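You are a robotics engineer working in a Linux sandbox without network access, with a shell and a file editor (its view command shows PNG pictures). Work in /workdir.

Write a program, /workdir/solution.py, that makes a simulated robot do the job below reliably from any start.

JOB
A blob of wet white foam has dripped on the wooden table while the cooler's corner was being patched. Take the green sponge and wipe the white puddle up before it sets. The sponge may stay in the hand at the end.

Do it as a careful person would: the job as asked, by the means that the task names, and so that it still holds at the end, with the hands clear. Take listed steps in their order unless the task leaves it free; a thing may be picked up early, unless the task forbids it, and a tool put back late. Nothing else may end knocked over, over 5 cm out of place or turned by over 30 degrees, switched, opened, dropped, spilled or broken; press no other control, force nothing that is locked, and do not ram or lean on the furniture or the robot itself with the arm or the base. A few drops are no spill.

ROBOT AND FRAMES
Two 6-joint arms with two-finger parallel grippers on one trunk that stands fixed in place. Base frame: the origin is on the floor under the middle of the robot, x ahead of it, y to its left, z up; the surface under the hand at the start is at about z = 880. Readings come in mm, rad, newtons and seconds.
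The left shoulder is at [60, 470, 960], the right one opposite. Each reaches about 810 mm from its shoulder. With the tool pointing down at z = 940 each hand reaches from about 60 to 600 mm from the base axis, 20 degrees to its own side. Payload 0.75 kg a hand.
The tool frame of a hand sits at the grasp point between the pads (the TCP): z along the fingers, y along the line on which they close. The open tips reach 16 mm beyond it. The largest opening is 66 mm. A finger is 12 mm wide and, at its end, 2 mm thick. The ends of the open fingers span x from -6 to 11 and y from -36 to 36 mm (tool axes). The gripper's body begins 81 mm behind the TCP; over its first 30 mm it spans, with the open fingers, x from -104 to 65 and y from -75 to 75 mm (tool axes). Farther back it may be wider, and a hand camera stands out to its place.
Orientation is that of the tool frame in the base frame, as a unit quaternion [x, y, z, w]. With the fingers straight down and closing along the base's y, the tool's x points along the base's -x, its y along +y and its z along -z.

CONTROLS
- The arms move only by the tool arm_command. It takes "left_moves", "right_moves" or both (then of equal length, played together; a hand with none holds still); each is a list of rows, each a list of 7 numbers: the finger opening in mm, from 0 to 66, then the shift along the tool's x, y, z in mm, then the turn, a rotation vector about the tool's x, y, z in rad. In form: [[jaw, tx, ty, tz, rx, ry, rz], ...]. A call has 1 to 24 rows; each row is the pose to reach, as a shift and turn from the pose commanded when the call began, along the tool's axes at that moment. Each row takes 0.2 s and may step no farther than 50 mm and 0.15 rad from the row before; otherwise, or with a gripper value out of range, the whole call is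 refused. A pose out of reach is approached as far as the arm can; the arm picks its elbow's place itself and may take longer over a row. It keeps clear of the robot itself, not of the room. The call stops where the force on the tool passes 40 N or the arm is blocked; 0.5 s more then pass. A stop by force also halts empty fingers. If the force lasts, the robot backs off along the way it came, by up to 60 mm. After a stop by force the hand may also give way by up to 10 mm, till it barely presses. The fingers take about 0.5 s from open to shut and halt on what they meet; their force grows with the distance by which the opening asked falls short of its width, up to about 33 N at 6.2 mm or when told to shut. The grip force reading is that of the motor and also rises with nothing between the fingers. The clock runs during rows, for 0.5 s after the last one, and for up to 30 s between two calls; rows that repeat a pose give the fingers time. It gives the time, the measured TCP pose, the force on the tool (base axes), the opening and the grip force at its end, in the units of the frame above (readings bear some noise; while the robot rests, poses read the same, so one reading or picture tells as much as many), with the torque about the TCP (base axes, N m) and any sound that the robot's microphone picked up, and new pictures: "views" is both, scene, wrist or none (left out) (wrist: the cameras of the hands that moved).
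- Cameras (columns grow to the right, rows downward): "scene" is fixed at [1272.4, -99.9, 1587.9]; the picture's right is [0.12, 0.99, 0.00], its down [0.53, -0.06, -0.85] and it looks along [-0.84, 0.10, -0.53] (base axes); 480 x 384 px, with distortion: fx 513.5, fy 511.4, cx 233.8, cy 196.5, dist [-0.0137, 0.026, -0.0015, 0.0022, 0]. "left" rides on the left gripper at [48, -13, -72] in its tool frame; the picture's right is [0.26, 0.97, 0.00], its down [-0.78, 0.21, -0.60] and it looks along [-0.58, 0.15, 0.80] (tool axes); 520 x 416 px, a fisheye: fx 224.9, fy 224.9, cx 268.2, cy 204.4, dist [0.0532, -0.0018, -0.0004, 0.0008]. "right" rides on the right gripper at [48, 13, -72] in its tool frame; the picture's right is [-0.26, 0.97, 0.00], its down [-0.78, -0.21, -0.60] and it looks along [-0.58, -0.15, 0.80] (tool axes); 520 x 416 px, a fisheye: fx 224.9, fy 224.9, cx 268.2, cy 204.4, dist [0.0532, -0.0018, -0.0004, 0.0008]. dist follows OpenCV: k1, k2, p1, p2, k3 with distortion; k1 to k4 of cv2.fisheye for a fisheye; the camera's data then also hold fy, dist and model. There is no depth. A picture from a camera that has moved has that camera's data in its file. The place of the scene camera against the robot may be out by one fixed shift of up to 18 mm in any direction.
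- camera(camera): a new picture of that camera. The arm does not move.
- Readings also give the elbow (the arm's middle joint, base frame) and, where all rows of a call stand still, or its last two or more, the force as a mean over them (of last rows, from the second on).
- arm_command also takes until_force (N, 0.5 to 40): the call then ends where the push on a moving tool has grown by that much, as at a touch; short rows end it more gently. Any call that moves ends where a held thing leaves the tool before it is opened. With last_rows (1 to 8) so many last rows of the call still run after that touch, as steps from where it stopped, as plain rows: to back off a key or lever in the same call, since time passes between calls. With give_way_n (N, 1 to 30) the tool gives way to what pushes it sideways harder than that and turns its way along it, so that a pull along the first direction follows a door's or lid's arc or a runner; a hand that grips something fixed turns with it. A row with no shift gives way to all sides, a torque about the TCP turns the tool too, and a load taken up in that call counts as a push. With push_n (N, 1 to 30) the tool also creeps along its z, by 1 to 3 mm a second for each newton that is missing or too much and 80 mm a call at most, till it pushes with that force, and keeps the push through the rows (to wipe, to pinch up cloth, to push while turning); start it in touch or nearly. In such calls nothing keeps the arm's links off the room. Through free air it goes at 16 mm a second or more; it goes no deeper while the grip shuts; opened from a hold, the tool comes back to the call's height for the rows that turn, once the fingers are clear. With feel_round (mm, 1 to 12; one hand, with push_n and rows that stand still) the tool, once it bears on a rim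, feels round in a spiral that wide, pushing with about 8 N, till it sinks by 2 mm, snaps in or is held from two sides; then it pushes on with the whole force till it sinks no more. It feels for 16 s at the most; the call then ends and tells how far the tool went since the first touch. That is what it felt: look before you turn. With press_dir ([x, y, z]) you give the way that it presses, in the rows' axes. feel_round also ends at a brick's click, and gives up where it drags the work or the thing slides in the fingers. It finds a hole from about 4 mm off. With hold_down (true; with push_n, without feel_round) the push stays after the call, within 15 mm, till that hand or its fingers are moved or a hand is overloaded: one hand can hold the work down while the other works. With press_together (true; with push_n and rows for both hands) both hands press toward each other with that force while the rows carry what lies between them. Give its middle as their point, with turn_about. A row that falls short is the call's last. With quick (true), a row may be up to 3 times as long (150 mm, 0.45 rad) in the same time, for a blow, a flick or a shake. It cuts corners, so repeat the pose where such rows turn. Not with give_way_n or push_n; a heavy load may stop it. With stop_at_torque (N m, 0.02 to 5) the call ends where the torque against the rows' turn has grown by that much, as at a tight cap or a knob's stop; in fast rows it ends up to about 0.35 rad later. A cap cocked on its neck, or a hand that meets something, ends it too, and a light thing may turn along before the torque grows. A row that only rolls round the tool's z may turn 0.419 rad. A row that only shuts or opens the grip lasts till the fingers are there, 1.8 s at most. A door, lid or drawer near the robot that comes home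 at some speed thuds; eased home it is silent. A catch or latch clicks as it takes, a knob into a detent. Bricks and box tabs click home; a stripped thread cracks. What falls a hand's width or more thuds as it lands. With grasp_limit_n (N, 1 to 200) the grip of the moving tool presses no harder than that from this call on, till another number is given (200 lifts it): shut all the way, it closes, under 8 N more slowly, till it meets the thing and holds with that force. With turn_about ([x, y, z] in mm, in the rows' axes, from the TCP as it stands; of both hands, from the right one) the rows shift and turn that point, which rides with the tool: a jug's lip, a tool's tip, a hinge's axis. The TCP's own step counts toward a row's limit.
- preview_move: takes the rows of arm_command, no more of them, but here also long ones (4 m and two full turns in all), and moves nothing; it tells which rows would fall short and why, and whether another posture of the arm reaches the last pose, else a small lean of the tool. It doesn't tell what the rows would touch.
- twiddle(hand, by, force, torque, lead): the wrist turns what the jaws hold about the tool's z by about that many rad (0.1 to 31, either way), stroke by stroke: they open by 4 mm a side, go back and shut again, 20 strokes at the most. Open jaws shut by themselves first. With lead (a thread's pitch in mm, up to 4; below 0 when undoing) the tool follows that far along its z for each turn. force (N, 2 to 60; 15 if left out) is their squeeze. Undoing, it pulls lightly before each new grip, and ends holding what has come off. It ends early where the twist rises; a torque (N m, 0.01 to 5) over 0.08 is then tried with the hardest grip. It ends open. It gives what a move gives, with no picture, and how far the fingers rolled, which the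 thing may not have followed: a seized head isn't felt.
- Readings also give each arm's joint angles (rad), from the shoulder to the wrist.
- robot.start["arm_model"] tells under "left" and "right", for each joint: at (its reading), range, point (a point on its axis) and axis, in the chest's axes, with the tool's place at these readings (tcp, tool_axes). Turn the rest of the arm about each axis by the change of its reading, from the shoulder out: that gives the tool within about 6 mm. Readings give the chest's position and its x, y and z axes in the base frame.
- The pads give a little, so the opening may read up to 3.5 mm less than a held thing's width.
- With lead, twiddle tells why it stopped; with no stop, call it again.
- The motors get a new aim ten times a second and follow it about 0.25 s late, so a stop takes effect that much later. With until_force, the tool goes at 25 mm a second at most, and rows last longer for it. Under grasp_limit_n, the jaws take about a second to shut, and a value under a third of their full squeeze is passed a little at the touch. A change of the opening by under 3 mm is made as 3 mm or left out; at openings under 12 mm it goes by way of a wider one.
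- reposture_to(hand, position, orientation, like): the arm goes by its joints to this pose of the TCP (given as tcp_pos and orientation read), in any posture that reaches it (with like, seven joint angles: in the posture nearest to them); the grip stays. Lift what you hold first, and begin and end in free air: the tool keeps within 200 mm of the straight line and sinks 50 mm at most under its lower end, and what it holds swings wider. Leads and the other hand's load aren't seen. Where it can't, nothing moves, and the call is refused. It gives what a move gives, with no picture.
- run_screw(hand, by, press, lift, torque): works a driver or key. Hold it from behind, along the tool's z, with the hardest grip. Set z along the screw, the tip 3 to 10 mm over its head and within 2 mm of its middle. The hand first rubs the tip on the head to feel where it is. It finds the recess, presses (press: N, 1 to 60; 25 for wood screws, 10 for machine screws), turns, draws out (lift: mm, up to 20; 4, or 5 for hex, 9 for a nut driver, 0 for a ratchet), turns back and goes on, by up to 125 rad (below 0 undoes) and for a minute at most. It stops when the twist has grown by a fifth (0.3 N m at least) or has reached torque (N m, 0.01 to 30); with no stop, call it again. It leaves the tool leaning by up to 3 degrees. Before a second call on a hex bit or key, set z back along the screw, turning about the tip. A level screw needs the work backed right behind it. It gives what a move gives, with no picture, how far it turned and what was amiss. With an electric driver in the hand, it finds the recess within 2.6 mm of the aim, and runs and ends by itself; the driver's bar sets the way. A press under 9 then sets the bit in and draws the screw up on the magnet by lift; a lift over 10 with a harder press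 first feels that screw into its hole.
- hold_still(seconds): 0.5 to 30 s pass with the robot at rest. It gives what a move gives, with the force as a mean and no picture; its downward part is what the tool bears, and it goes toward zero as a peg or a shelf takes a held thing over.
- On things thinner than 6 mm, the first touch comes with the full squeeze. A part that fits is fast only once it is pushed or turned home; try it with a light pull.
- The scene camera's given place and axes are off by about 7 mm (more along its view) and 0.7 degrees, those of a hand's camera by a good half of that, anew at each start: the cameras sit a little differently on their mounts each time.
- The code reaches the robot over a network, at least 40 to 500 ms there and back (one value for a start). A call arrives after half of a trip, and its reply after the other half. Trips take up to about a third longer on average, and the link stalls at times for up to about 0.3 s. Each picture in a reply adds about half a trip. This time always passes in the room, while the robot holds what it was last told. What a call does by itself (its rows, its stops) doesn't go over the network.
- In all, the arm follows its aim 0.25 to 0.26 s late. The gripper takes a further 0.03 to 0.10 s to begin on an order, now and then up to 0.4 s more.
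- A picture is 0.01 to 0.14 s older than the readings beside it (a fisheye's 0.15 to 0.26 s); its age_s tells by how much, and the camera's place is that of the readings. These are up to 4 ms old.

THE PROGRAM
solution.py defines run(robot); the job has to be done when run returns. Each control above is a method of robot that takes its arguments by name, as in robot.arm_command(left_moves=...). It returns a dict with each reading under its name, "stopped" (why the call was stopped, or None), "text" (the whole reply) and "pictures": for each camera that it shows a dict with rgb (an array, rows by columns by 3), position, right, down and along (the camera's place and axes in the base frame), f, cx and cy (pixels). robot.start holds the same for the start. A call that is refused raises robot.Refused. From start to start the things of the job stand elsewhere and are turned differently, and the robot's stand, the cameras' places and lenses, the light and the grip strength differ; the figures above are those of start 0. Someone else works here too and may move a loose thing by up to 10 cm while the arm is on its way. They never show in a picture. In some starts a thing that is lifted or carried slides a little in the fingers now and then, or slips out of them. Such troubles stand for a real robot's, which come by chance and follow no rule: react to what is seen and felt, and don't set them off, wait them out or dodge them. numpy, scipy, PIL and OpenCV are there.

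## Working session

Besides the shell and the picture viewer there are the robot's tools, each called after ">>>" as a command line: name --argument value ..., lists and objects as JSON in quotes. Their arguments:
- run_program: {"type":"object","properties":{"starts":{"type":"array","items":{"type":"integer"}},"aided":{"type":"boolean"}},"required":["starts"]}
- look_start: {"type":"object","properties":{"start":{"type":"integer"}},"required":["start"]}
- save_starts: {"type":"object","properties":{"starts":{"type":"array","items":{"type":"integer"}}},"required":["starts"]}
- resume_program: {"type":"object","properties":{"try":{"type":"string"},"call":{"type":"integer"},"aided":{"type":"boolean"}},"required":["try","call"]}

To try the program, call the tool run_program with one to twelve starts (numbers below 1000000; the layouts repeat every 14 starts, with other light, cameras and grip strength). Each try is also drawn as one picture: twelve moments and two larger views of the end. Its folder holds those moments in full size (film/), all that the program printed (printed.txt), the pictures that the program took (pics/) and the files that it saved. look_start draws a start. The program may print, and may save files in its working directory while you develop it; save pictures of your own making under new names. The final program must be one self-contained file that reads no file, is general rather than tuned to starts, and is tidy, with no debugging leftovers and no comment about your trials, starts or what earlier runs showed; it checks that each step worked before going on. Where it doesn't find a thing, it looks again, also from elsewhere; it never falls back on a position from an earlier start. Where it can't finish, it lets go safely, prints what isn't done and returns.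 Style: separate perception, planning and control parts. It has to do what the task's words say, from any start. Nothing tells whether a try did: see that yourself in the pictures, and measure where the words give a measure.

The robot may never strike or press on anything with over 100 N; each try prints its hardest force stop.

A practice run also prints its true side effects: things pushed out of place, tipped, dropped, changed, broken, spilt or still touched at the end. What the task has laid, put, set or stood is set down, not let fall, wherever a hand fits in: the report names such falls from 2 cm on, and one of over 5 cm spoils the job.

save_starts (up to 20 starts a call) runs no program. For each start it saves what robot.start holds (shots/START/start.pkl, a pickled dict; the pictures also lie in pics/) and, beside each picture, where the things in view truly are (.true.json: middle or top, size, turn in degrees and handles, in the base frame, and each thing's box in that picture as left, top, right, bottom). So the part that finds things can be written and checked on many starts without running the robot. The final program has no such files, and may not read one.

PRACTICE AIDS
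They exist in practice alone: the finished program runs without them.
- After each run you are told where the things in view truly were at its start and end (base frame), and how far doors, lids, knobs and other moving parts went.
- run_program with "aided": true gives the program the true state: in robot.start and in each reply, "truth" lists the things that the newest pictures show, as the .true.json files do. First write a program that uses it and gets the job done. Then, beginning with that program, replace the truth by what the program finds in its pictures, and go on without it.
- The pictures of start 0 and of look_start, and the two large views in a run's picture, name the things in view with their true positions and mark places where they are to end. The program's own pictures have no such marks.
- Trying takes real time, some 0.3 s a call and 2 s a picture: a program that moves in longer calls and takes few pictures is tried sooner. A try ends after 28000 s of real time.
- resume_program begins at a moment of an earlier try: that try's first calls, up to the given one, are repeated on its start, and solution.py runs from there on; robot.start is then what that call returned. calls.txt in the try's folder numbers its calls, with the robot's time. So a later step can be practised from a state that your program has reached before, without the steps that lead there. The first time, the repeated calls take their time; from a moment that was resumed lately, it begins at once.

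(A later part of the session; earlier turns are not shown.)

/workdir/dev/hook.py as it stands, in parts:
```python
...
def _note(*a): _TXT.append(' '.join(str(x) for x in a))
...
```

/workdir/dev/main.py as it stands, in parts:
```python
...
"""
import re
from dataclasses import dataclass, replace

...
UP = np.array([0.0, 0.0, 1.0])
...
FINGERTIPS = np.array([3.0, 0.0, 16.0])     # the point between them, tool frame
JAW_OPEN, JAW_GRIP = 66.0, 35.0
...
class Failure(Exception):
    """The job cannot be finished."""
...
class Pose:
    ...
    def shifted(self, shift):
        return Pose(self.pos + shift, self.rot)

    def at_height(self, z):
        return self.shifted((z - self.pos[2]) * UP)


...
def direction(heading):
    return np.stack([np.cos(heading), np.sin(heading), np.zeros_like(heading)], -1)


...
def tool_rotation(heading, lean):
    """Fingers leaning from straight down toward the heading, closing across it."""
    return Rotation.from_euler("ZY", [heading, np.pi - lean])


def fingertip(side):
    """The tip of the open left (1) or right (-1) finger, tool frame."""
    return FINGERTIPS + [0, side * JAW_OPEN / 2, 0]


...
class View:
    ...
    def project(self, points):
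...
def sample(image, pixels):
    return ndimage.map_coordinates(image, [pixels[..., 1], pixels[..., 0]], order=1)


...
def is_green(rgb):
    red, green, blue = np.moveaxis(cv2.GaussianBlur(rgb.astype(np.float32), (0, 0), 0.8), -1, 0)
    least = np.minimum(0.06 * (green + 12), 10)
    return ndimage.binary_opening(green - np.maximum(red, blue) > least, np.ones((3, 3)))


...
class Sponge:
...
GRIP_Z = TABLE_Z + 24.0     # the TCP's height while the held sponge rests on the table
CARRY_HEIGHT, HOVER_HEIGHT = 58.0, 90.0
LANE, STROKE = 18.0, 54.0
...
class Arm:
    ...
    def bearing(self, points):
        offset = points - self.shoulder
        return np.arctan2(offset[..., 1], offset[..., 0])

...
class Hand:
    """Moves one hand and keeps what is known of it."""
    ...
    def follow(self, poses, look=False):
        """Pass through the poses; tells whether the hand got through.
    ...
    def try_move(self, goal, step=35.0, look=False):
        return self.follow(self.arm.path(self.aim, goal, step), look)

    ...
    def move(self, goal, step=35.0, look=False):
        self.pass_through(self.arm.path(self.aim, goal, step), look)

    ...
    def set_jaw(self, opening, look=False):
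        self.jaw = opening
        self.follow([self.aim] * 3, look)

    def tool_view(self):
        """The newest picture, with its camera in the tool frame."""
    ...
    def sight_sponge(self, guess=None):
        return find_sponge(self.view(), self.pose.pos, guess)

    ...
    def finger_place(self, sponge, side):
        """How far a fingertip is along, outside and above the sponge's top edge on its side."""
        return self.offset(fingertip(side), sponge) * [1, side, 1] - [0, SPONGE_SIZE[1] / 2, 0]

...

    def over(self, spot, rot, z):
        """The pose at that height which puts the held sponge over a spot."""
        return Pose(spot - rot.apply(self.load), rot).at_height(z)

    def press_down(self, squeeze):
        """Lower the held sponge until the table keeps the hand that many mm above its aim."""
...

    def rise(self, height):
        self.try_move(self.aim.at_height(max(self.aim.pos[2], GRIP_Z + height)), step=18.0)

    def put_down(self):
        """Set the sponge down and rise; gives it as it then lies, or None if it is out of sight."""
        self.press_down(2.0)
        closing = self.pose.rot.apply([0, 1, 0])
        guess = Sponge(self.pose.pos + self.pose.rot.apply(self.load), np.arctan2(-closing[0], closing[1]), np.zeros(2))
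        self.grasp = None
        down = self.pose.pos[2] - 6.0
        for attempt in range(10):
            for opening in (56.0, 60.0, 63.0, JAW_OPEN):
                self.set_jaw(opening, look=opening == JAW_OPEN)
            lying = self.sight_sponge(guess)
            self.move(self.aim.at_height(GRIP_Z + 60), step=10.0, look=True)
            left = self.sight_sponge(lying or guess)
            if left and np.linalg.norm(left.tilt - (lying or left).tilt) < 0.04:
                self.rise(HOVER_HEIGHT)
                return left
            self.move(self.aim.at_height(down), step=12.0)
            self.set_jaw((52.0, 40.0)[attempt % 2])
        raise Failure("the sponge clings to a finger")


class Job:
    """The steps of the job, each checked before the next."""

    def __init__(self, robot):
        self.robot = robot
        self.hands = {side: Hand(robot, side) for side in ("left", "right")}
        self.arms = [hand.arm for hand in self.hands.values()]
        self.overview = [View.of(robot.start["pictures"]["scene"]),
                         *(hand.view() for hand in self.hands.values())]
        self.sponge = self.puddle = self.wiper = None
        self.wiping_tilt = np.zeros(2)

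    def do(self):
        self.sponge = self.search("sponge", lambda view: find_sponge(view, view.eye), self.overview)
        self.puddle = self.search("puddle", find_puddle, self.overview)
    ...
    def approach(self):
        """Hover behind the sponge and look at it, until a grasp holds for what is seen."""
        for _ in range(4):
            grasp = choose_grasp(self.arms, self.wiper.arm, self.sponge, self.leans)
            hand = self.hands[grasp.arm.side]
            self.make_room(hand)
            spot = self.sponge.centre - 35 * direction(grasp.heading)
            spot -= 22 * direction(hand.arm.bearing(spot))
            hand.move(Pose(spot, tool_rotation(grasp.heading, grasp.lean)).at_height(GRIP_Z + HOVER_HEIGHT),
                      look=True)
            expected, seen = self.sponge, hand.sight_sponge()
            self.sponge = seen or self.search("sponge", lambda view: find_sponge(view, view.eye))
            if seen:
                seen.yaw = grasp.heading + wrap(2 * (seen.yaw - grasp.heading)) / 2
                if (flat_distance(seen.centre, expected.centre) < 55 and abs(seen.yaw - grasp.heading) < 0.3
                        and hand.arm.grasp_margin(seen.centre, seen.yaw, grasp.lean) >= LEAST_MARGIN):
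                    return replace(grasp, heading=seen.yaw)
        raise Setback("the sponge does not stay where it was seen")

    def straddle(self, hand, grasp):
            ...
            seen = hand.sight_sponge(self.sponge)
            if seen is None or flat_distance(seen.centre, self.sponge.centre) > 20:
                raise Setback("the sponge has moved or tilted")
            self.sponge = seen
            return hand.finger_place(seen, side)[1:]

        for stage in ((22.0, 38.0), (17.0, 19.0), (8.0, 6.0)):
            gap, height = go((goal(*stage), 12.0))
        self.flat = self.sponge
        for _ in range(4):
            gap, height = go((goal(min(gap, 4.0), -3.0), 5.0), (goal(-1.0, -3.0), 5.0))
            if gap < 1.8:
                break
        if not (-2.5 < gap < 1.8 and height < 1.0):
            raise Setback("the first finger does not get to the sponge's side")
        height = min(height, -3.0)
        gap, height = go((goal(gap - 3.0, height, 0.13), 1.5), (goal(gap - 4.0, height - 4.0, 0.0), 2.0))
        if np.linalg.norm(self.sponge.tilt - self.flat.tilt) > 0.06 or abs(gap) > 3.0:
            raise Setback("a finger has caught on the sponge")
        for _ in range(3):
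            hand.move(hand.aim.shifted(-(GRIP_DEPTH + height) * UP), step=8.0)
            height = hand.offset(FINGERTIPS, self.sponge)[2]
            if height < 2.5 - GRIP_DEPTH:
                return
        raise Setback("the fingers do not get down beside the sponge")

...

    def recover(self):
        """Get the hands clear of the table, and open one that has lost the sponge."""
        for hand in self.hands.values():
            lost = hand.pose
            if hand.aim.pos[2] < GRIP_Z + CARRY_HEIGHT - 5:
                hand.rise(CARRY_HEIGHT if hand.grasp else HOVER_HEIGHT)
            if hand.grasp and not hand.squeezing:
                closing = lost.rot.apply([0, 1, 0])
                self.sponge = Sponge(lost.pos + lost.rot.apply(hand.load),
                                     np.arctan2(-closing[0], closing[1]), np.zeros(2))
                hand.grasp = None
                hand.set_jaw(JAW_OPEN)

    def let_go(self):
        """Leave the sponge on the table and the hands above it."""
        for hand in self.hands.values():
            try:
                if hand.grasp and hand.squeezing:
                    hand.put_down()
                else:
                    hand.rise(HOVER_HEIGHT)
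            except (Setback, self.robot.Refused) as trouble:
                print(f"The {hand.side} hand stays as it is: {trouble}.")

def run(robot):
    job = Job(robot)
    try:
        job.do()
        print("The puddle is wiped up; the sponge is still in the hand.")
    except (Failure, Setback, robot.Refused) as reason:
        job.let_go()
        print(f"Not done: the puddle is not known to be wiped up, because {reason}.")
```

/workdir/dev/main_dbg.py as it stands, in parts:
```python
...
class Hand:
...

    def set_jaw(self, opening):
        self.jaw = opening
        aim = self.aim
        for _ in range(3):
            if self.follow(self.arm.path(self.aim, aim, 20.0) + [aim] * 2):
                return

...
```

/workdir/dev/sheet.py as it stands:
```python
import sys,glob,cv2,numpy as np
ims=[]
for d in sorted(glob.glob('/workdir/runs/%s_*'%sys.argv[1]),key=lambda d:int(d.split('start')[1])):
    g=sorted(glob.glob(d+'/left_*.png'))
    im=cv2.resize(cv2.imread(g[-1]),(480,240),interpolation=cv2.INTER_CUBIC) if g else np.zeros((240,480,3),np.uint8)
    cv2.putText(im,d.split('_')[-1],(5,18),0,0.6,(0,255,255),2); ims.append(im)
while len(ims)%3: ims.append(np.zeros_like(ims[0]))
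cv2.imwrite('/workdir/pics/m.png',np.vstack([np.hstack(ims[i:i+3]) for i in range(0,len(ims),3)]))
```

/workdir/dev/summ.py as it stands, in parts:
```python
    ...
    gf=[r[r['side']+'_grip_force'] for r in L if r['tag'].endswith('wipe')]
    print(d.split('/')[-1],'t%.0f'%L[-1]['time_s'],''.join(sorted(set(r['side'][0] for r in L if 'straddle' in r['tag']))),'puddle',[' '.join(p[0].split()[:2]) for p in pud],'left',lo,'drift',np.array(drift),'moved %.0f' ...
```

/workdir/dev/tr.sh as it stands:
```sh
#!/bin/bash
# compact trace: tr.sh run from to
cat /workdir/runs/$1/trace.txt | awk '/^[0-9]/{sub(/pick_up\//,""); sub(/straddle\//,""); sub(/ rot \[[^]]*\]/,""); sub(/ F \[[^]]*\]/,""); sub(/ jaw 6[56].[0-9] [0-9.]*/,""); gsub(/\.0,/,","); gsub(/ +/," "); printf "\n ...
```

```bash
cd /workdir; sed -n 360,668p dev/main.py
```

```text
        errors = [lean.apply(unit(spot - eye)) - unit([*x[:2], TABLE_Z] - tcp - lean.apply(eye - tcp))
                  for tcp, eye, spot in sightings]
        return np.r_[np.ravel(errors) / 0.008, x[2:] / 0.06]

    x = least_squares(residuals, np.r_[sightings[-1][2][:2], 0, 0], x_scale=[1, 1, 0.01, 0.01]).x
    return np.r_[x[:2], TABLE_Z], x[2:]


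def table_clearance(views):
    """For each cell of TABLE, how far the bare wood reaches round it; the sponge aside."""
    bare = np.zeros(TABLE.shape[:2], bool)
    for view in views:
        hue, saturation, value = view.table_colours()
        green = (hue > 40) & (hue < 85) & (saturation > 50) & (value > 25)
        bare |= green | (is_wood(hue, saturation, value) & (saturation > 115) & (value > 90))
    bare = ~grown(~grown(bare, 12), 12)
    return ndimage.distance_transform_edt(np.pad(bare, 1))[1:-1, 1:-1] * CELL


def find_leftovers(views, puddle):
    """The cells near the puddle that no view shows as clean wood.

    Foam is pale from every side, while a gleam on the table moves with the camera.
    """
    near = flat_distance(TABLE, puddle.centre) < puddle.radius + 30
    pale, clean = np.zeros_like(near), np.zeros_like(near)
    for view in views:
        hue, saturation, value = view.table_colours()
        wood = is_wood(hue, saturation, value)
        usual = np.median(saturation[wood]) if wood.any() else 150
        foam = (saturation < 0.62 * usual) & (value > 110) & ~((hue > 35) & (hue < 90) & (saturation > 35))
        pale |= foam
        clean |= wood & ~grown(foam, 8)
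    unseen = ~(clean | grown(pale, 8)) & (flat_distance(TABLE, puddle.centre) < puddle.radius)
    return TABLE[(pale & ~clean & near) | ndimage.binary_opening(unseen, iterations=4)]


# ------------------------------------------------------------------ planning

WIPING_LEANS = np.radians([30, 35, 40])
STEEPEST_LEAN = np.radians(45)
PORTER_LEANS = np.radians([20, 30, 10, 40])
GOOD_MARGIN, LEAST_MARGIN = 28.0, 12.0
GRIP_Z = TABLE_Z + 24.0     # the TCP's height while the held sponge rests on the table
CARRY_HEIGHT, HOVER_HEIGHT = 58.0, 90.0
LANE, STROKE = 18.0, 54.0
GRIP_ALONG, GRIP_DEPTH = -1.0, 21.0     # the fingertips' place, from the middle of the sponge's top
ENTRY_ROLL = 0.27


class Arm:
    """The reach of one arm."""

    def __init__(self, start, side):
        model = start["arm_model"][side]
        shoulder, elbow, wrist = np.array(model["point"])[[1, 3, 5]]
        self.side = side
        self.shoulder = start["chest position"] + shoulder @ np.array(start["chest axes"])
        self.upper_arm = np.linalg.norm(elbow - shoulder)
        self.forearm = np.linalg.norm(wrist - elbow)
        self.hand = np.linalg.norm(model["tcp"] - wrist)

    def bearing(self, points):
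        offset = points - self.shoulder
        return np.arctan2(offset[..., 1], offset[..., 0])

    def margin(self, tcp, heading, lean):
        """About how many mm a pose lies within the arm's easy reach."""
        fingers = direction(heading) * np.sin(lean) - UP * np.cos(lean)
        wrist = tcp - self.hand * fingers
        span = np.linalg.norm(wrist - self.shoulder, axis=-1)
        cosine = (self.forearm ** 2 + span ** 2 - self.upper_arm ** 2) / (2 * self.forearm * span)
        slope = np.arcsin((wrist - self.shoulder)[..., 2] / span) - np.arccos(cosine.clip(-1, 1))
        twist = wrap(heading - self.bearing(wrist))
        bend = np.arccos(np.cos(slope) * np.sin(lean) * np.cos(twist) - np.sin(slope) * np.cos(lean))
        return np.min([self.upper_arm + self.forearm - span, span - 220,
                       200 * (bend - 0.25), 100 * (2.2 - np.abs(twist))], axis=0)

    def grasp_margin(self, centre, heading, lean):
        """The margin for taking or leaving the sponge, and for lifting it there."""
        tcp = centre * [1, 1, 0] - 8 * direction(heading)
        return np.minimum(self.margin(tcp + (GRIP_Z - 15) * UP, heading, lean),
                          self.margin(tcp + (GRIP_Z + CARRY_HEIGHT) * UP, heading, lean))

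    def wiping_leans(self, puddle, needed):
        """The leans at which the arm can wipe the whole puddle, the least first."""
        heading = self.bearing(puddle.centre)
        tcps = (puddle.centre * [1, 1, 0] + np.outer([LANE - 6, -8], direction(heading))
                + np.outer([GRIP_Z - 15, GRIP_Z + CARRY_HEIGHT], UP))
        leans = WIPING_LEANS if needed >= GOOD_MARGIN else [*WIPING_LEANS, STEEPEST_LEAN]
        return [lean for lean in leans if self.margin(tcps, heading, lean).min() >= needed]

    def path(self, start, goal, step):
        """Poses from one to the other that keep the wrist on a straight line."""
        wrists, angles = [], []
        for pose in (start, goal):
            heading, roll, pitch = pose.rot.as_euler("ZXY")
            bearing = self.bearing(pose.pos)
            angles.append([bearing + wrap(heading - bearing), roll, pitch % (2 * np.pi)])
            wrists.append(pose.pos - pose.rot.apply(self.hand * UP))
        count = max(1, int(np.linalg.norm(goal.pos - start.pos) / step))
        while True:
            turns = Rotation.from_euler("ZXY", np.linspace(*angles, count + 1))
            places = np.linspace(*wrists, count + 1) + turns.apply(self.hand * UP)
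            if (np.linalg.norm(np.diff(places, axis=0), axis=1).max() <= step
                    and (turns[1:] * turns[:-1].inv()).magnitude().max() <= 0.13):
                return [Pose(places[k], turns[k]) for k in range(1, count + 1)]
            count += 1

    def rest_pose(self):
        return Pose(self.shoulder + [240, -0.08 * self.shoulder[1], 120], tool_rotation(0, 0))

    def lookouts(self):
        """High poses from which the hand's camera sees the table in front of the arm."""
        inward = -np.sign(self.shoulder[1])
        for turn, radius, lean in ((0.85, 420, 0.3), (0.5, 420, 0.3), (1.15, 450, 0.2),
                                   (0.85, 520, 0.35), (0.0, 340, 0.1)):
            yield Pose(self.shoulder + radius * direction(inward * turn) + 110 * UP,
                       tool_rotation(inward * turn, lean))


@dataclass
class Grasp:
    arm: Arm
    heading: float
    lean: float

    def near_side(self, sponge):
        """1 if the arm's shoulder lies to the left of the hand, else -1."""
        return np.copysign(1.0, (self.arm.shoulder - sponge.centre) @ direction(self.heading + np.pi / 2))


def find_grasp(arms, sponge, leans, needed):
    """A grasp along the sponge at the first of the leans that has the margin, or None."""
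    for lean in leans:
        grasps = [Grasp(arm, sponge.yaw + turn, lean) for arm in arms for turn in (0, np.pi)]
        margins = [g.arm.grasp_margin(sponge.centre, g.heading, lean) for g in grasps]
        if max(margins) >= needed:
            return grasps[np.argmax(margins)]
    return None


def usable_leans(arm, puddle):
    return arm.wiping_leans(puddle, GOOD_MARGIN) or arm.wiping_leans(puddle, LEAST_MARGIN)[-1:]


def choose_wiper(arms, sponge, puddle):
    """An arm that can both take the sponge and wipe, else the one nearer the puddle."""
    arms = sorted(arms, key=lambda arm: flat_distance(arm.shoulder, puddle.centre))
    for arm in arms:
        if find_grasp([arm], sponge, arm.wiping_leans(puddle, GOOD_MARGIN), GOOD_MARGIN):
            return arm
    return arms[0]


def choose_grasp(arms, wiper, sponge, leans):
    """A grasp fit for wiping, else any by which the sponge can be moved."""
    for needed in (GOOD_MARGIN, LEAST_MARGIN):
        grasp = (find_grasp([wiper], sponge, leans, needed)
                 or find_grasp(arms, sponge, PORTER_LEANS, needed))
        if grasp:
            return grasp
    raise Failure("the sponge lies out of reach")


def choose_handover(grasp, wiper, wiping_lean, puddle, clearance):
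    """A bare spot, and a heading, at which to leave the sponge for the wiping arm."""
    spots, room = TABLE[::5, ::5].reshape(-1, 3), clearance[::5, ::5].ravel()
    room = np.minimum(room, flat_distance(spots, puddle.centre) - puddle.radius)
    spots, room = spots[room > 60], room[room > 60]
    options = []
    for heading in np.radians(np.arange(-180.0, 180, 10)) if len(spots) else ():
        taking = np.maximum(wiper.grasp_margin(spots, heading, wiping_lean),
                            wiper.grasp_margin(spots, heading + np.pi, wiping_lean))
        margin = np.minimum(taking, grasp.arm.grasp_margin(spots, heading, grasp.lean))
        score = (np.minimum(np.minimum(margin - GOOD_MARGIN, room - 70), 50)
                 - 0.02 * flat_distance(spots, puddle.centre) - 2 * abs(wrap(heading - grasp.heading)))
        best = score.argmax()
        if margin[best] >= GOOD_MARGIN:
            options.append((score[best], spots[best], heading))
    if not options:
        raise Failure("there is no bare spot at which to hand the sponge over")
    return max(options, key=lambda option: option[0])[1:]


def wiping_strokes(centre, heading):
    """The ends of strokes across the heading, in three overlapping lanes."""
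    lanes = (0, 0, 1, 1, -1, -1, 0, 0, 1, 1, -1, -1)
    frame = yawed(heading)
    for number, lane in enumerate(lanes):
        half = (STROKE - 8 * abs(lane)) * (-1) ** number
        yield [centre + frame.apply([lane * LANE, end, 0]) for end in (-half, half)]


# ------------------------------------------------------------------- control

class Hand:
    """Moves one hand and keeps what is known of it."""

    def __init__(self, robot, side):
        self.robot, self.side = robot, side
        self.arm = Arm(robot.start, side)
        self.reply = robot.start
        self.aim = self.pose        # the pose last commanded
        self.jaw = JAW_OPEN
        self.eyes = []              # where the camera was found to sit, tool frame
        self.grasp = None           # how the sponge is held
        self.load = None            # the middle of the held sponge, tool frame

    @property
    def pose(self):
        return Pose(np.array(self.reply[f"{self.side}_tcp_pos"], float),
                    Rotation.from_quat(self.reply[f"{self.side}_orientation"]))

    @property
    def squeezing(self):
        return self.reply[f"{self.side}_grip_force"] > 2.0

    def follow(self, poses, look=False):
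        """Pass through the poses; tells whether the hand got through.

        The soft sponge often sets off the stop for a lost load. While the fingers
        still squeeze something, the move is taken up again.
        """
        poses = poses + poses[-1:] * look
        false_alarms = 0
        while poses:
            part, back = poses[:24], self.aim.rot.inv()
            rows = [[self.jaw, *back.apply(pose.pos - self.aim.pos).tolist(),
                     *(back * pose.rot).as_rotvec().tolist()] for pose in part]
            options = {"views": "wrist"} if look and len(poses) <= 24 else {}
            self.reply = self.robot.arm_command(**{f"{self.side}_moves": rows}, **options)
            if not self.reply["stopped"] and not any("out of reach" in key for key in self.reply):
                self.aim, poses = part[-1], poses[24:]
                continue
            self.aim = self.pose
            alarm = re.search(r"row (\d+).*held thing left", self.reply["stopped"] or "")
            false_alarms += 1
            if not (alarm and self.squeezing) or false_alarms > 8:
                return False
            poses = poses[min(int(alarm[1]), len(part)) - 1:]
            poses = self.arm.path(self.aim, poses[0], 25.0) + poses[1:]
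        return True

    def try_move(self, goal, step=35.0, look=False):
        return self.follow(self.arm.path(self.aim, goal, step), look)

    def pass_through(self, poses, look=False):
        through = self.follow(poses, look)
        self.check_grip()
        if not through:
            raise Setback(f"the {self.side} hand was stopped: {self.reply['stopped'] or 'out of reach'}")

    def move(self, goal, step=35.0, look=False):
        self.pass_through(self.arm.path(self.aim, goal, step), look)

    def check_grip(self):
        if self.grasp and not self.squeezing:
            raise Setback("the sponge has left the fingers")

    def set_jaw(self, opening, look=False):
        self.jaw = opening
        self.follow([self.aim] * 3, look)

    def tool_view(self):
        """The newest picture, with its camera in the tool frame."""
        pose = self.pose
        back = pose.rot.inv()
        view = View.of(self.reply["pictures"][self.side]).placed(Pose(-back.apply(pose.pos), back))
        if len(self.eyes) < 3 and self.reply[f"{self.side}_opening"] > JAW_OPEN - 0.5:
            eye = locate_eye(view)
            if eye is not None:
                self.eyes.append(eye)
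        if self.eyes:
            view.eye = np.median(self.eyes, axis=0)
        return replace(view, clear=clear_pixels(view))

    def view(self, tilt=(0.0, 0.0)):
        pose = self.pose
        return self.tool_view().placed(Pose(pose.pos, tilt_rotation(tilt) * pose.rot))

    def sight_sponge(self, guess=None):
        return find_sponge(self.view(), self.pose.pos, guess)

    def offset(self, point, sponge):
        """Where a point of the hand is from the middle of the sponge's top, in the sponge's axes."""
        pose = self.pose
        point = pose.pos + (tilt_rotation(sponge.tilt) * pose.rot).apply(point)
        return yawed(-sponge.yaw).apply(point - sponge.centre) - SPONGE_SIZE[2] / 2 * UP

    def finger_place(self, sponge, side):
        """How far a fingertip is along, outside and above the sponge's top edge on its side."""
        return self.offset(fingertip(side), sponge) * [1, side, 1] - [0, SPONGE_SIZE[1] / 2, 0]

    def finger_goal(self, sponge, grasp, side, gap, height, roll):
        """The aim that puts one fingertip by that side's top edge, rolled lower than the other."""
        wanted = (Rotation.from_rotvec(-side * roll * direction(sponge.yaw))
                  * tool_rotation(sponge.yaw, grasp.lean))
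        rot = wanted * (tilt_rotation(sponge.tilt) * self.pose.rot).inv() * self.aim.rot
        shift = ([GRIP_ALONG, gap, height] - self.finger_place(sponge, side)) * [1, side, 1]
        tip = self.aim.pos + self.aim.rot.apply(fingertip(side)) + yawed(sponge.yaw).apply(shift)
        return Pose(tip - rot.apply(fingertip(side)), rot)

    def shows_load(self):
        """Whether the newest picture shows the sponge between the fingers."""
        view = self.tool_view()
        pixels = view.project(FINGERTIPS + np.mgrid[0:1, -10:11:4, -6:7:3].reshape(3, -1).T)
        return sample(is_green(view.rgb).astype(float), pixels).mean() > 0.6
```

```bash
cd /workdir; W=230 dev/tr.sh 022_start14 1 40; cat runs/022_start14/printed.txt; echo; W=230 dev/tr.sh 022_start10 1 60; cat runs/022_start10/printed.txt
```

```text
1 2.7 r survey/measure_puddle/make_room aim [ 299.7 -432.6 1080. ] err [ 3.1 2.6 -2.1] T [389, -62, 896.0] 912.0
2 5.0 l survey/measure_puddle aim [ 490.2 191.1 1064.5] err [ 0.3 -1. -5.5] T [389, -62, 896.0] 912.0
3 7.2 l survey/measure_puddle aim [579.8 125.3 949.3] err [-2.5 2.7 0.3] T [389, -62, 896.0] 912.0 puddle [([595.1, 98.3, 880. ]), ([600.1, 101.6, 880. ])] -> [602.2 103.5 880. ] [ 1.7 -1.9]
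4 10.2 l approach/make_room aim [ 299.9 432.2 1080. ] err [ 3.8 -0.6 -2.8] T [389, -62, 896.0] 912.0
5 13.3 r approach aim [336.6 -69.3 994. ] err [-1. -3. 1.2] T [389, -62, 896.0] 912.0 sp '12.9', ([ 5.5, -0.4]), '0.12')  A [-61.9 -9.4 67.9] tw -1.4 ro 5.4
6 15.9 r go aim [403.1 -89.7 969.7] err [-0.4 2. 6.3] T [389, -62, 896.0] 912.0 sp '13.9', ([ 4.7, -1.2]), '0.19')  A [ 3.7 16.3 48.1] tw -0.6 ro 14.6
7 17.6 r go aim [398.8 -91.8 941. ] err [-0.8 1.6 6.6] T [389, -62, 896.0] 912.0 sp '14.3', ([ 4.9, -1. ]), '0.22')  A [ 1.1 17. 18.9] tw -0.1 ro 15.5
8 19.2 r go aim [394.4 -83.5 927.9] err [0.7 0.8 7.1] T [389, -62, 896.0] 912.0 sp '14.2', ([ 5.1, -0.6]), '0.20')  A [-0.2 9.6 6. ] tw -0.2 ro 15.8
9 21.0 r go aim [390.8 -73.3 918.7] err [-0.4 -1.4 2.2] T [389, -62, 896.0] 912.0 sp '14.1', ([ 5. , -0.3]), '0.31')  A [-3.6 1. -8.2] tw 0.1 ro 14.8
10 24.4 r go aim [391.3 -64.4 906.2] err [-0.2 -0.9 3.3] T [389, -57, 896.0] 912.0 sp '12.1', ([5.6, 0. ]), '0.34')  A [ -2.6 -0.6 -15.3] tw 1.6 ro 0.7
11 25.4 r straddle aim [391.3 -64.4 900.5] err [ 0.4 -0.3 5.7] T [389, -57, 896.0] 912.0
12 26.3 r straddle aim [391.3 -64.4 897.6] err [1. 1. 7.1] T [389, -55, 896.0] 912.0
13 27.4 r aim [391.3 -64.4 897.6] err [0.8 0.9 6.7] T [389, -55, 896.0] 912.0 sp '12.9', ([5.4, 0. ]), '0.41')  A [ -1.9 -0.3 -20.7] tw 0.7 ro 0.9
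14 29.6 r aim [391.3 -64.4 994. ] err [ -0.7 1.2 -18.6] T [388, -50, 938.0] 963.0
15 30.9 r approach aim [349.8 -89.8 994. ] err [ 1.1 0.6 -10.5] T [348, -73, 949.0] 974.0 sponge None 
16 34.0 r approach/search/all_views/make_room aim [ 299.7 -432.6 1080. ] err [-0.3 1.5 -8.2] T [230, -334, 43.0] 71.0
17 36.6 l approach/search/all_views aim [ 337.1 154.3 1070. ] err [-1.3 3.6 2. ] T [351, -344, 16.0] 32.0
18 38.6 l approach/search/all_views aim [ 428.5 268.4 1070. ] err [-3.2 0.2 -1. ] T [351, -344, 16.0] 32.0
19 41.4 l approach/search/all_views aim [ 243.7 59. 1070. ] err [-0.9 3.4 1.9] T [351, -344, 16.0] 32.0
20 43.4 l approach/search/all_views aim [ 403.1 79.1 1070. ] err [-3.5 2.8 2.5] T [351, -344, 16.0] 32.0
21 46.8 l approach/search/all_views aim [ 399.9 469.8 1070. ] err [ 2.8 0.1 -5.8] T [351, -344, 16.0] 32.0
22 48.5 l approach/search/all_views/make_room aim [ 299.9 432.2 1080. ] err [ 3.6 1.5 -1.3] T [351, -344, 16.0] 32.0
23 51.2 r approach/search/all_views aim [ 336.9 -154.7 1070. ] err [-2. -3.8 0.6] T [351, -344, 16.0] 32.0
24 53.1 r approach/search/all_views aim [ 428.3 -268.9 1070. ] err [-2.1 -0.4 -0.6] 
25 55.9 r approach/search/all_views aim [ 243.5 -59.5 1070. ] err [-1.5 -2.9 2.5] T [351, -344, 16.0] 32.0
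26 57.9 r approach/search/all_views aim [ 402.9 -79.5 1070. ] err [-4.1 -1.7 2.7] 
27 61.3 r approach/search/all_views aim [ 399.7 -470.2 1070. ] err [ 2.7 0.1 -6.2] 

ok912 the sponge is nowhere to be seen
calls 27 t 61.3

1 2.7 l survey/measure_puddle/make_room aim [ 300.1 432.3 1080. ] err [-0.4 1. -3.3] T [486, -186, 896.0] 912.0
2 7.9 r survey/measure_puddle aim [ 407. -82.2 1064.5] err [ -0.5 -2.9 -11.8] T [486, -186, 896.0] 912.0
3 9.9 r survey/measure_puddle aim [492.9 0.9 951.6] err [ -1.4 -2.7 -12.3] T [486, -186, 896.0] 912.0 puddle [([507.1, 22. , 880. ]), ([505.9, 11.4, 880. ])] -> [506.3 7.8 880. ] [-3.4 -0.8]
4 13.0 r approach aim [ 399.2 -174.6 994. ] err [ 3.6 0.5 -18.5] T [486, -186, 896.0] 912.0 sp '158.0', ([-1.3, -0.8]), '0.12')  A [ 68.5 -39.3 48.4] tw 2.2 ro -3.3
5 15.3 r go aim [ 462.5 -202.8 989.7] err [ 0.9 -0.8 -17.3] T [486, -186, 896.0] 912.0 sp '-22.2', ([-1.9, 0.3]), '0.14')  A [-5.5 22.1 36.3] tw -0.2 ro 14.3
6 16.6 r go aim [ 467.9 -200. 972.7] err [-0.4 -1.3 -4.6] T [486, -186, 896.0] 912.0 sp '-22.2', ([-1.6, 0.4]), '0.13')  A [-1.4 17.4 30.9] tw 0.1 ro 16.6
7 18.1 r go aim [ 472.2 -190.8 947.2] err [-0.9 -5.6 -5.5] T [486, -186, 896.0] 912.0 sp '-22.3', ([-1.4, 0.3]), '0.13')  A [ 0.7 12.4 5.2] tw 0.2 ro 15.5
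8 19.7 r go aim [ 475.8 -177.8 939. ] err [-0.7 -5.7 -7. ] T [486, -185, 896.0] 912.0 sp '-22.6', ([-1.3, 0.3]), '0.18')  A [-0.8 0.1 -4.5] tw 0.4 ro 15.4
9 22.8 r go aim [ 479.7 -168.8 926.9] err [-0.2 -5.5 -7.6] T [488, -182, 896.0] 912.0 sp '-23.6', ([-1.4, -0.3]), '0.17')  A [-0.6 -0.8 -7.2] tw 0.4 ro 0.4
10 23.9 r straddle aim [ 479.7 -168.8 913.1] err [ 2.7 -2.9 -1.4] T [490, -179, 896.0] 912.0
11 24.6 r straddle aim [ 479.7 -168.8 906.7] err [ 2.5 -2.4 -2.3] T [490, -178, 896.0] 912.0
12 25.6 r aim [ 479.7 -168.8 906.7] err [ 2.4 -2.5 -2.8] T [490, -178, 896.0] 912.0 sp '-22.6', ([-1.3, -0.3]), '0.23')  A [ -0.3 -0.3 -22.6] tw -0.5 ro 0.6
13 27.7 r aim [ 479.7 -168.8 994. ] err [ 0.9 -3.8 -27.1] T [489, -181, 896.0] 912.0
14 28.9 r approach aim [ 435.3 -177.6 994. ] err [ 4.2 0.3 -19.5] T [489, -181, 896.0] 912.0 sp '158.9', ([-1.3, -0.4]), '0.10')  A [ 35. -46.2 46.8] tw 2.6 ro -3.5
15 30.6 r go aim [ 465.3 -199.3 991.1] err [ 0.8 2. -18.7] T [489, -181, 896.0] 912.0 sp '-21.4', ([-1.8, 0.2]), '0.14')  A [-5.5 21.3 36.4] tw 0.1 ro 14.4
16 31.9 r go aim [ 470.7 -197.3 974.1] err [ 0.6 -0.5 -6.9] T [489, -181, 896.0] 912.0 sp '-21.4', ([-1.6, 0.4]), '0.14')  A [ 0.1 18.6 29.8] tw 0.4 ro 16.7
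17 33.4 r go aim [ 474. -186.4 949.7] err [-0.9 -6.8 -6.5] T [489, -181, 896.0] 912.0 sp '-21.4', ([-1.4, 0.2]), '0.15')  A [ 0.5 14. 6.4] tw -0.2 ro 15.6
18 35.0 r go aim [ 478.1 -171.8 940.1] err [-1. -6.3 -7.1] T [489, -179, 896.0] 912.0 sp '-21.7', ([-1.3, 0.4]), '0.18')  A [-1.5 0.2 -3.6] tw 0.3 ro 15.5
19 38.1 r go aim [ 482.3 -162.9 928. ] err [ 0.2 -5. -7.6] T [492, -176, 896.0] 912.0 sp '-21.4', ([-1.4, -0.3]), '0.17')  A [-2.1 -0.6 -5.7] tw -0.5 ro 0.0
20 39.1 r straddle aim [ 482.3 -162.9 912.7] err [ 2.8 -2.7 -1.4] T [493, -173, 896.0] 912.0
21 39.9 r straddle aim [ 482.3 -162.9 906.5] err [ 2.4 -2.6 -2.4] T [494, -173, 896.0] 912.0
22 40.9 r aim [ 482.3 -162.9 906.5] err [ 2.4 -2.9 -3. ] T [494, -173, 896.0] 912.0 sp '-21.1', ([-1.1, -0.5]), '0.33')  A [ -0.8 -0.4 -23.1] tw -0.6 ro 0.8
23 43.0 r aim [ 482.3 -162.9 994. ] err [ 1. -3.6 -28.3] T [492, -175, 896.0] 912.0
24 44.2 r approach aim [ 439. -172.6 994. ] err [ 2.5 -0.2 -20.1] T [492, -175, 896.0] 912.0 sp '160.8', ([-1.2, -0.7]), '0.13')  A [ 36.5 -46.1 46.6] tw 2.1 ro -3.6
25 45.9 r go aim [ 470.8 -193.6 991.3] err [ 0.3 0.8 -18.8] T [492, -175, 896.0] 912.0 sp '-19.5', ([-1.7, 0.3]), '0.15')  A [-4.3 20.9 36.2] tw 0.2 ro 14.6
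26 47.2 r go aim [ 475. -191.2 974.3] err [-0. 0.1 -5.3] T [492, -175, 896.0] 912.0 sp '-19.6', ([-1.6, 0.4]), '0.14')  A [-1.1 16.9 31.3] tw 0.1 ro 16.8
27 48.6 r go aim [ 478.4 -182.2 948.3] err [-1.1 -5.6 -6.7] T [492, -175, 896.0] 912.0 sp '-19.6', ([-1.4, 0.3]), '0.15')  A [ 0.3 14.1 4.9] tw -0.1 ro 15.1
28 50.3 r go aim [ 482.2 -167.5 940.4] err [ 0.4 -6. -6.5] T [492, -174, 896.0] 912.0 sp '-19.5', ([-0.9, 0.2]), '0.20')  A [ 0.1 -0. -3.1] tw -0.2 ro 15.8
29 53.5 r go aim [ 484.4 -157.9 928.2] err [-0. -5.2 -7.3] T [493, -171, 896.0] 912.0 sp '-21.9', ([-1.4, -0.3]), '0.18')  A [ 0.3 -1.1 -6. ] tw 2.1 ro 0.1
30 54.7 r straddle aim [ 484.4 -157.9 913.2] err [ 2.1 -3.1 -0.2] T [494, -169, 896.0] 913.0
31 55.5 r straddle aim [ 484.4 -157.9 906. ] err [ 1.9 -2.8 -1.9] T [494, -167, 896.0] 912.0
32 56.5 r aim [ 484.4 -157.9 906. ] err [ 1.5 -2.9 -3.7] T [494, -167, 896.0] 912.0 sp '-20.6', ([-1.2, -0.4]), '0.30')  A [ 0.9 -0.4 -24.5] tw 1.0 ro 0.7
33 58.6 r aim [ 484.4 -157.9 994. ] err [ -1.1 -3.5 -28.5] T [491, -168, 934.0] 951.0

ok912 ok912 ok912
calls 33 t 58.6
```

```bash
cd /workdir; cp dev/main.py dev/main_v2.py; python - <<'EOF'
import re
p='dev/main.py'; s=open(p).read()

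a=s.index("    def shows_load(self):"); b=s.index("    def over(self, spot, rot, z):")
s=s[:a]+'''    def green_share(self, points):
        """How many of these points of the tool frame show green in the newest picture."""
        view = self.tool_view()
        return sample(is_green(view.rgb).astype(float), view.project(points)).mean()

    def shows_load(self):
        """Whether the newest picture shows the sponge between the fingers."""
        return self.green_share(FINGERTIPS + np.mgrid[0:1, -10:11:4, -6:7:3].reshape(3, -1).T) > 0.6

    def clear_of(self, sponge):
        """Whether the newest picture shows both fingertips off the sponge, fitted or not."""
        if sponge:
            return min(self.finger_place(sponge, side)[2] for side in (1, -1)) > 6.0
        beyond = np.mgrid[-4:5:2, -4:5:2, 2:7:2].reshape(3, -1).T
        return max(self.green_share(fingertip(side) + beyond) for side in (1, -1)) < 0.15

    def load_place(self):
        """Where the sponge is, or last was, by the way it was gripped."""
        pose = self.pose
        closing = pose.rot.apply([0, 1, 0])
        return Sponge(pose.pos + pose.rot.apply(self.load), np.arctan2(-closing[0], closing[1]), np.zeros(2))

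'''+s[b:]

a=s.index("    def rise(self, height):"); b=s.index("class Job:")
s=s[:a]+'''    def rise(self, height):
        self.try_move(self.aim.at_height(max(self.aim.pos[2], GRIP_Z + height)), step=18.0)

    def withdraw(self, sponge):
        """Open the fingers and rise without the sponge; gives it as it is last seen.

        It may cling to a finger, so the hand stops low to look. If it does, it is
        set down again, squeezed and let go anew.
        """
        self.grasp = None
        down = min(self.pose.pos[2] - 6.0, GRIP_Z)
        for attempt in range(10):
            for opening in (56.0, 60.0, 63.0, JAW_OPEN):
                if opening > self.jaw:
                    self.set_jaw(opening)
            for _ in range(3):
                missing = GRIP_Z + CHECK_HEIGHT - self.pose.pos[2]
                if missing > 5.0:
                    self.try_move(self.aim.shifted(missing * UP), step=10.0)
            self.follow([self.aim], look=True)
            seen = self.sight_sponge(sponge)
            if self.clear_of(seen):
                self.rise(HOVER_HEIGHT)
                return seen or sponge
            self.try_move(self.aim.at_height(down), step=12.0)
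            self.set_jaw((52.0, 40.0)[attempt % 2])
        raise Failure("the sponge clings to a finger")

    def put_down(self):
        self.press_down(2.0)
        return self.withdraw(self.load_place())


'''+s[b:]
s=s.replace("CARRY_HEIGHT, HOVER_HEIGHT = 58.0, 90.0","CHECK_HEIGHT, CARRY_HEIGHT, HOVER_HEIGHT = 42.0, 58.0, 90.0")
s=s.replace('''    def set_jaw(self, opening, look=False):
        self.jaw = opening
        self.follow([self.aim] * 3, look)''','''    def set_jaw(self, opening):
        self.jaw = opening
        self.follow([self.aim] * 3)''')
s=s.replace("self.flat = self.sponge","flat = self.sponge").replace("self.flat.tilt","flat.tilt")

a=s.index("    def recover(self):"); b=s.index("def run(robot):")
s=s[:a]+'''    def recover(self):
        """Get the hands clear of the table, and of the sponge unless it is gripped."""
        for hand in self.hands.values():
            if hand.grasp and hand.squeezing:
                hand.rise(CARRY_HEIGHT)
            elif hand.grasp:
                self.sponge = hand.withdraw(hand.load_place())
            elif hand.pose.pos[2] < GRIP_Z + CHECK_HEIGHT:
                self.sponge = hand.withdraw(self.sponge)

    def let_go(self):
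        """Leave the sponge on the table and the hands above it."""
        try:
            for hand in self.hands.values():
                if hand.grasp and hand.squeezing:
                    hand.put_down()
            self.recover()
        except (Failure, Setback, self.robot.Refused) as trouble:
            print(f"The hands stay as they are: {trouble}.")


'''+s[b:]

s=s.replace('''        self.wiping_tilt = np.zeros(2)

    def do(self):''','''        self.wiping_tilt = np.zeros(2)
        self.hovers = itertools.cycle(HOVERS)

    def do(self):''')
s=s.replace('''            spot = self.sponge.centre - 35 * direction(grasp.heading)
            spot -= 22 * direction(hand.arm.bearing(spot))
            hand.move(Pose(spot, tool_rotation(grasp.heading, grasp.lean)).at_height(GRIP_Z + HOVER_HEIGHT),
                      look=True)
''','''            behind, height = next(self.hovers)
            spot = self.sponge.centre - behind * direction(grasp.heading)
            spot -= 22 * direction(hand.arm.bearing(spot))
            hand.move(Pose(spot, tool_rotation(grasp.heading, grasp.lean)).at_height(GRIP_Z + height), look=True)
''')
s=s.replace("LANE, STROKE = 18.0, 54.0\n","HOVERS = ((35.0, 90.0), (40.0, 95.0), (60.0, 115.0), (20.0, 105.0))  # behind and above the sponge\nLANE, STROKE = 18.0, 54.0\n")
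s=s.replace("import re\n","import itertools\nimport re\n")
open(p,'w').write(s)
EOF
cat >> dev/hook.py <<'EOF'
_co=Hand.clear_of
def _c(self,s):
    x=_co(self,s); _note('     clear',x,_co(self,None)); return x
Hand.clear_of=_c
EOF
sed -i "s/'steers',T.count('offset')/'hooks',T.count('clear False')/; s/if 'straddle' in r\['tag'\]/if 'straddle' in r['tag']/" dev/summ.py
cat dev/main.py dev/hook.py > solution.py; python -c "import solution"
```

```text
(no output)
```

>>> run_program --starts '[14,15,16,17,18,19,20]' --aided true

```text
start 14: the program ran to its end; ended at 131 s after 69 calls; force stops 0; side effects: none; picture: runs/023_start14/film.png
truly, at the start (base frame, mm): sponge middle [389.0, -62.0, 896.0]; crumb of old foam middle [725.0, 90.0, 883.0], turned 30.0 degrees
truly, at the end (base frame, mm): sponge middle [521.0, -9.0, 956.0]; crumb of old foam middle [725.0, 90.0, 883.0], turned 30.0 degrees; sanding block middle [700.0, -150.0, 895.0], turned -80.0 degrees; bench brush middle [808.0, 85.0, 903.0], turned -86.0 degrees; hanging loop middle [784.0, 237.0, 883.0]; plastic spreader middle [914.0, -88.0, 884.0], turned 28.0 degrees; clear zip bag middle [878.0, -245.0, 882.0]; cotton rag middle [711.0, -400.0, 881.0], its own corners [[640.0, -300.0, 881.0], [627.0, -487.0, 882.0], [777.0, -492.0, 888.0], [787.0, -310.0, 883.0]], 95% lying open
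truly, parts that move: cooler latch turns from 0 (shut) to 90 (open) degrees: -0 at the start, -0 to -0 on the way, -0 at the end; drain end carrying handle turns from 0 (shut) to 168 (open) degrees: -0 at the start, -0 to -0 on the way, -0 at the end; cooler lid turns from 0 (shut) to 100 (open) degrees: -0 at the start, -0 to -0 on the way, -0 at the end
The puddle is wiped up; the sponge is still in the hand.
calls 69 t 130.6

start 15: the program ran to its end; ended at 126 s after 60 calls; force stops 0; side effects: none; picture: runs/023_start15/film.png
truly, at the start (base frame, mm): sponge middle [381.0, -150.0, 896.0]; sanding block middle [700.0, -200.0, 895.0], turned -80.0 degrees
truly, at the end (base frame, mm): sponge middle [516.0, -47.0, 959.0]; crumb of old foam middle [725.0, 40.0, 883.0], turned 30.0 degrees; sanding block middle [700.0, -200.0, 895.0], turned -80.0 degrees; bench brush middle [808.0, 35.0, 903.0], turned -86.0 degrees; hanging loop middle [784.0, 187.0, 883.0]; plastic spreader middle [914.0, -138.0, 884.0], turned 28.0 degrees
truly, parts that move: cooler latch turns from 0 (shut) to 90 (open) degrees: -0 at the start, -0 to -0 on the way, -0 at the end; drain end carrying handle turns from 0 (shut) to 168 (open) degrees: -0 at the start, -0 to -0 on the way, -0 at the end; cooler lid turns from 0 (shut) to 100 (open) degrees: -0 at the start, -0 to -0 on the way, -0 at the end
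The puddle is wiped up; the sponge is still in the hand.
calls 60 t 125.5

start 16: the program ran to its end; ended at 117 s after 66 calls; force stops 0; side effects: none; picture: runs/023_start16/film.png
truly, at the start (base frame, mm): sponge middle [441.0, -196.0, 896.0]; sanding block middle [650.0, -200.0, 895.0], turned -80.0 degrees
truly, at the end (base frame, mm): sponge middle [463.0, -39.0, 960.0]; sanding block middle [650.0, -200.0, 895.0], turned -80.0 degrees; bench brush middle [758.0, 35.0, 903.0], turned -86.0 degrees; hanging loop middle [734.0, 187.0, 883.0]; cotton rag middle [661.0, -450.0, 881.0], its own corners [[590.0, -350.0, 881.0], [577.0, -537.0, 882.0], [727.0, -542.0, 888.0], [737.0, -360.0, 883.0]], 95% lying open
truly, parts that move: cooler latch turns from 0 (shut) to 90 (open) degrees: -0 at the start, -0 to -0 on the way, -0 at the end; drain end carrying handle turns from 0 (shut) to 168 (open) degrees: -0 at the start, -0 to -0 on the way, -0 at the end; cooler lid turns from 0 (shut) to 100 (open) degrees: -0 at the start, -0 to -0 on the way, -0 at the end
The puddle is wiped up; the sponge is still in the hand.
calls 66 t 117.2

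start 17: the program ran to its end; ended at 105 s after 55 calls; force stops 0; side effects: none; picture: runs/023_start17/film.png
truly, at the start (base frame, mm): sponge middle [331.0, -98.0, 896.0]; sanding block middle [650.0, -250.0, 895.0], turned -80.0 degrees; crumb of old foam middle [675.0, -10.0, 883.0], turned 30.0 degrees
truly, at the end (base frame, mm): sponge middle [458.0, 93.0, 949.0]; crumb of old foam middle [675.0, -10.0, 883.0], turned 30.0 degrees; hanging loop middle [734.0, 137.0, 883.0]; cooler latch middle [704.0, 312.0, 944.0], turned to -0.0 degrees (shut 0.0, open 90.0); bench brush middle [758.0, -15.0, 903.0], turned -86.0 degrees; sanding block middle [650.0, -250.0, 895.0], turned -80.0 degrees
truly, parts that move: cooler latch turns from 0 (shut) to 90 (open) degrees: -0 at the start, -0 to -0 on the way, -0 at the end; drain end carrying handle turns from 0 (shut) to 168 (open) degrees: -0 at the start, -0 to -0 on the way, -0 at the end
The puddle is wiped up; the sponge is still in the hand.
calls 55 t 104.7

start 18: the program ran to its end; ended at 68 s after 35 calls; force stops 0; side effects: none; picture: runs/023_start18/film.png
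truly, at the start (base frame, mm): sponge middle [401.0, 6.0, 896.0]; sanding block middle [650.0, -200.0, 895.0], turned -80.0 degrees
truly, at the end (base frame, mm): sponge middle [459.0, -49.0, 960.0]; crumb of old foam middle [675.0, 40.0, 883.0], turned 30.0 degrees; sanding block middle [650.0, -200.0, 895.0], turned -80.0 degrees; bench brush middle [758.0, 35.0, 903.0], turned -86.0 degrees; hanging loop middle [734.0, 187.0, 883.0]; cotton rag middle [661.0, -450.0, 881.0], its own corners [[590.0, -350.0, 881.0], [577.0, -537.0, 882.0], [727.0, -542.0, 888.0], [737.0, -360.0, 883.0]], 95% lying open; plastic spreader middle [864.0, -138.0, 884.0], turned 28.0 degrees
truly, parts that move: cooler latch turns from 0 (shut) to 90 (open) degrees: -0 at the start, -0 to -0 on the way, -0 at the end; drain end carrying handle turns from 0 (shut) to 168 (open) degrees: -0 at the start, -0 to -0 on the way, -0 at the end; cooler lid turns from 0 (shut) to 100 (open) degrees: -0 at the start, -0 to -0 on the way, -0 at the end
The puddle is wiped up; the sponge is still in the hand.
calls 35 t 68.0

start 19: the program ran to its end; ended at 164 s after 89 calls; force stops 0; side effects: none; picture: runs/023_start19/film.png
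truly, at the start (base frame, mm): sponge middle [546.0, -133.0, 896.0]
truly, at the end (base frame, mm): sponge middle [456.0, -53.0, 956.0]; crumb of old foam middle [675.0, 40.0, 883.0], turned 30.0 degrees; sanding block middle [650.0, -200.0, 895.0], turned -80.0 degrees; bench brush middle [758.0, 35.0, 903.0], turned -86.0 degrees; hanging loop middle [734.0, 187.0, 883.0]; cotton rag middle [661.0, -450.0, 881.0], its own corners [[590.0, -350.0, 881.0], [577.0, -537.0, 882.0], [727.0, -542.0, 888.0], [737.0, -360.0, 883.0]], 95% lying open; plastic spreader middle [864.0, -138.0, 884.0], turned 28.0 degrees
truly, parts that move: cooler latch turns from 0 (shut) to 90 (open) degrees: -0 at the start, -0 to -0 on the way, -0 at the end; drain end carrying handle turns from 0 (shut) to 168 (open) degrees: -0 at the start, -0 to -0 on the way, -0 at the end; cooler lid turns from 0 (shut) to 100 (open) degrees: -0 at the start, -0 to -0 on the way, -0 at the end
The puddle is wiped up; the sponge is still in the hand.
calls 89 t 164.2

start 20: the program ran to its end; ended at 69 s after 35 calls; force stops 0; side effects: none; picture: runs/023_start20/film.png
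truly, at the start (base frame, mm): sponge middle [438.0, -246.0, 896.0]; sanding block middle [650.0, -250.0, 895.0], turned -80.0 degrees
truly, at the end (base frame, mm): sponge middle [456.0, 88.0, 955.0]; crumb of old foam middle [675.0, -10.0, 883.0], turned 30.0 degrees; hanging loop middle [734.0, 137.0, 883.0]; cooler latch middle [704.0, 312.0, 944.0], turned to -0.0 degrees (shut 0.0, open 90.0); bench brush middle [758.0, -15.0, 903.0], turned -86.0 degrees; sanding block middle [650.0, -250.0, 895.0], turned -80.0 degrees
truly, parts that move: cooler latch turns from 0 (shut) to 90 (open) degrees: -0 at the start, -0 to -0 on the way, -0 at the end; drain end carrying handle turns from 0 (shut) to 168 (open) degrees: -0 at the start, -0 to -0 on the way, -0 at the end
The puddle is wiped up; the sponge is still in the hand.
calls 35 t 69.4
```

```bash
cd /workdir; python dev/summ.py 023; grep -h "clear " runs/023_*/trace.txt | sort | uniq -c; python dev/sheet.py 023
```

```text
023_start14 t131 lr puddle ['602.5 103.5'] left ['4'] drift [12.  1.  4.] moved 7 hooks 1 stops 2 gf 6.1-9.9 |  
023_start15 t126 lr puddle ['602. 50.3'] left ['0'] drift [3. 5.] moved 4 hooks 0 stops 2 gf 8.1-10.1 |  
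023_start16 t117 lr puddle ['551.1 47.2'] left ['0'] drift [6. 9.] moved 9 hooks 0 stops 8 gf 6.0-11.4 |  
023_start17 t105 r puddle ['554.9 -2.5'] left ['0'] drift [3. 3.] moved 6 hooks 0 stops 0 gf 7.4-10.7 |  
023_start18 t68 l puddle ['550. 49.9'] left ['0'] drift [3.] moved 6 hooks 0 stops 1 gf 8.3-10.1 |  
023_start19 t164 lr puddle ['551.7 43.9'] left ['16'] drift [ 5.  0.  0.  0. 11.] moved 5 hooks 3 stops 4 gf 5.3-11.0 |  
023_start20 t69 r puddle ['549.4 1.1'] left ['0'] drift [6.] moved 11 hooks 0 stops 0 gf 7.4-10.5 |  
      4      clear False False
      1      clear True False
      4      clear True True
```

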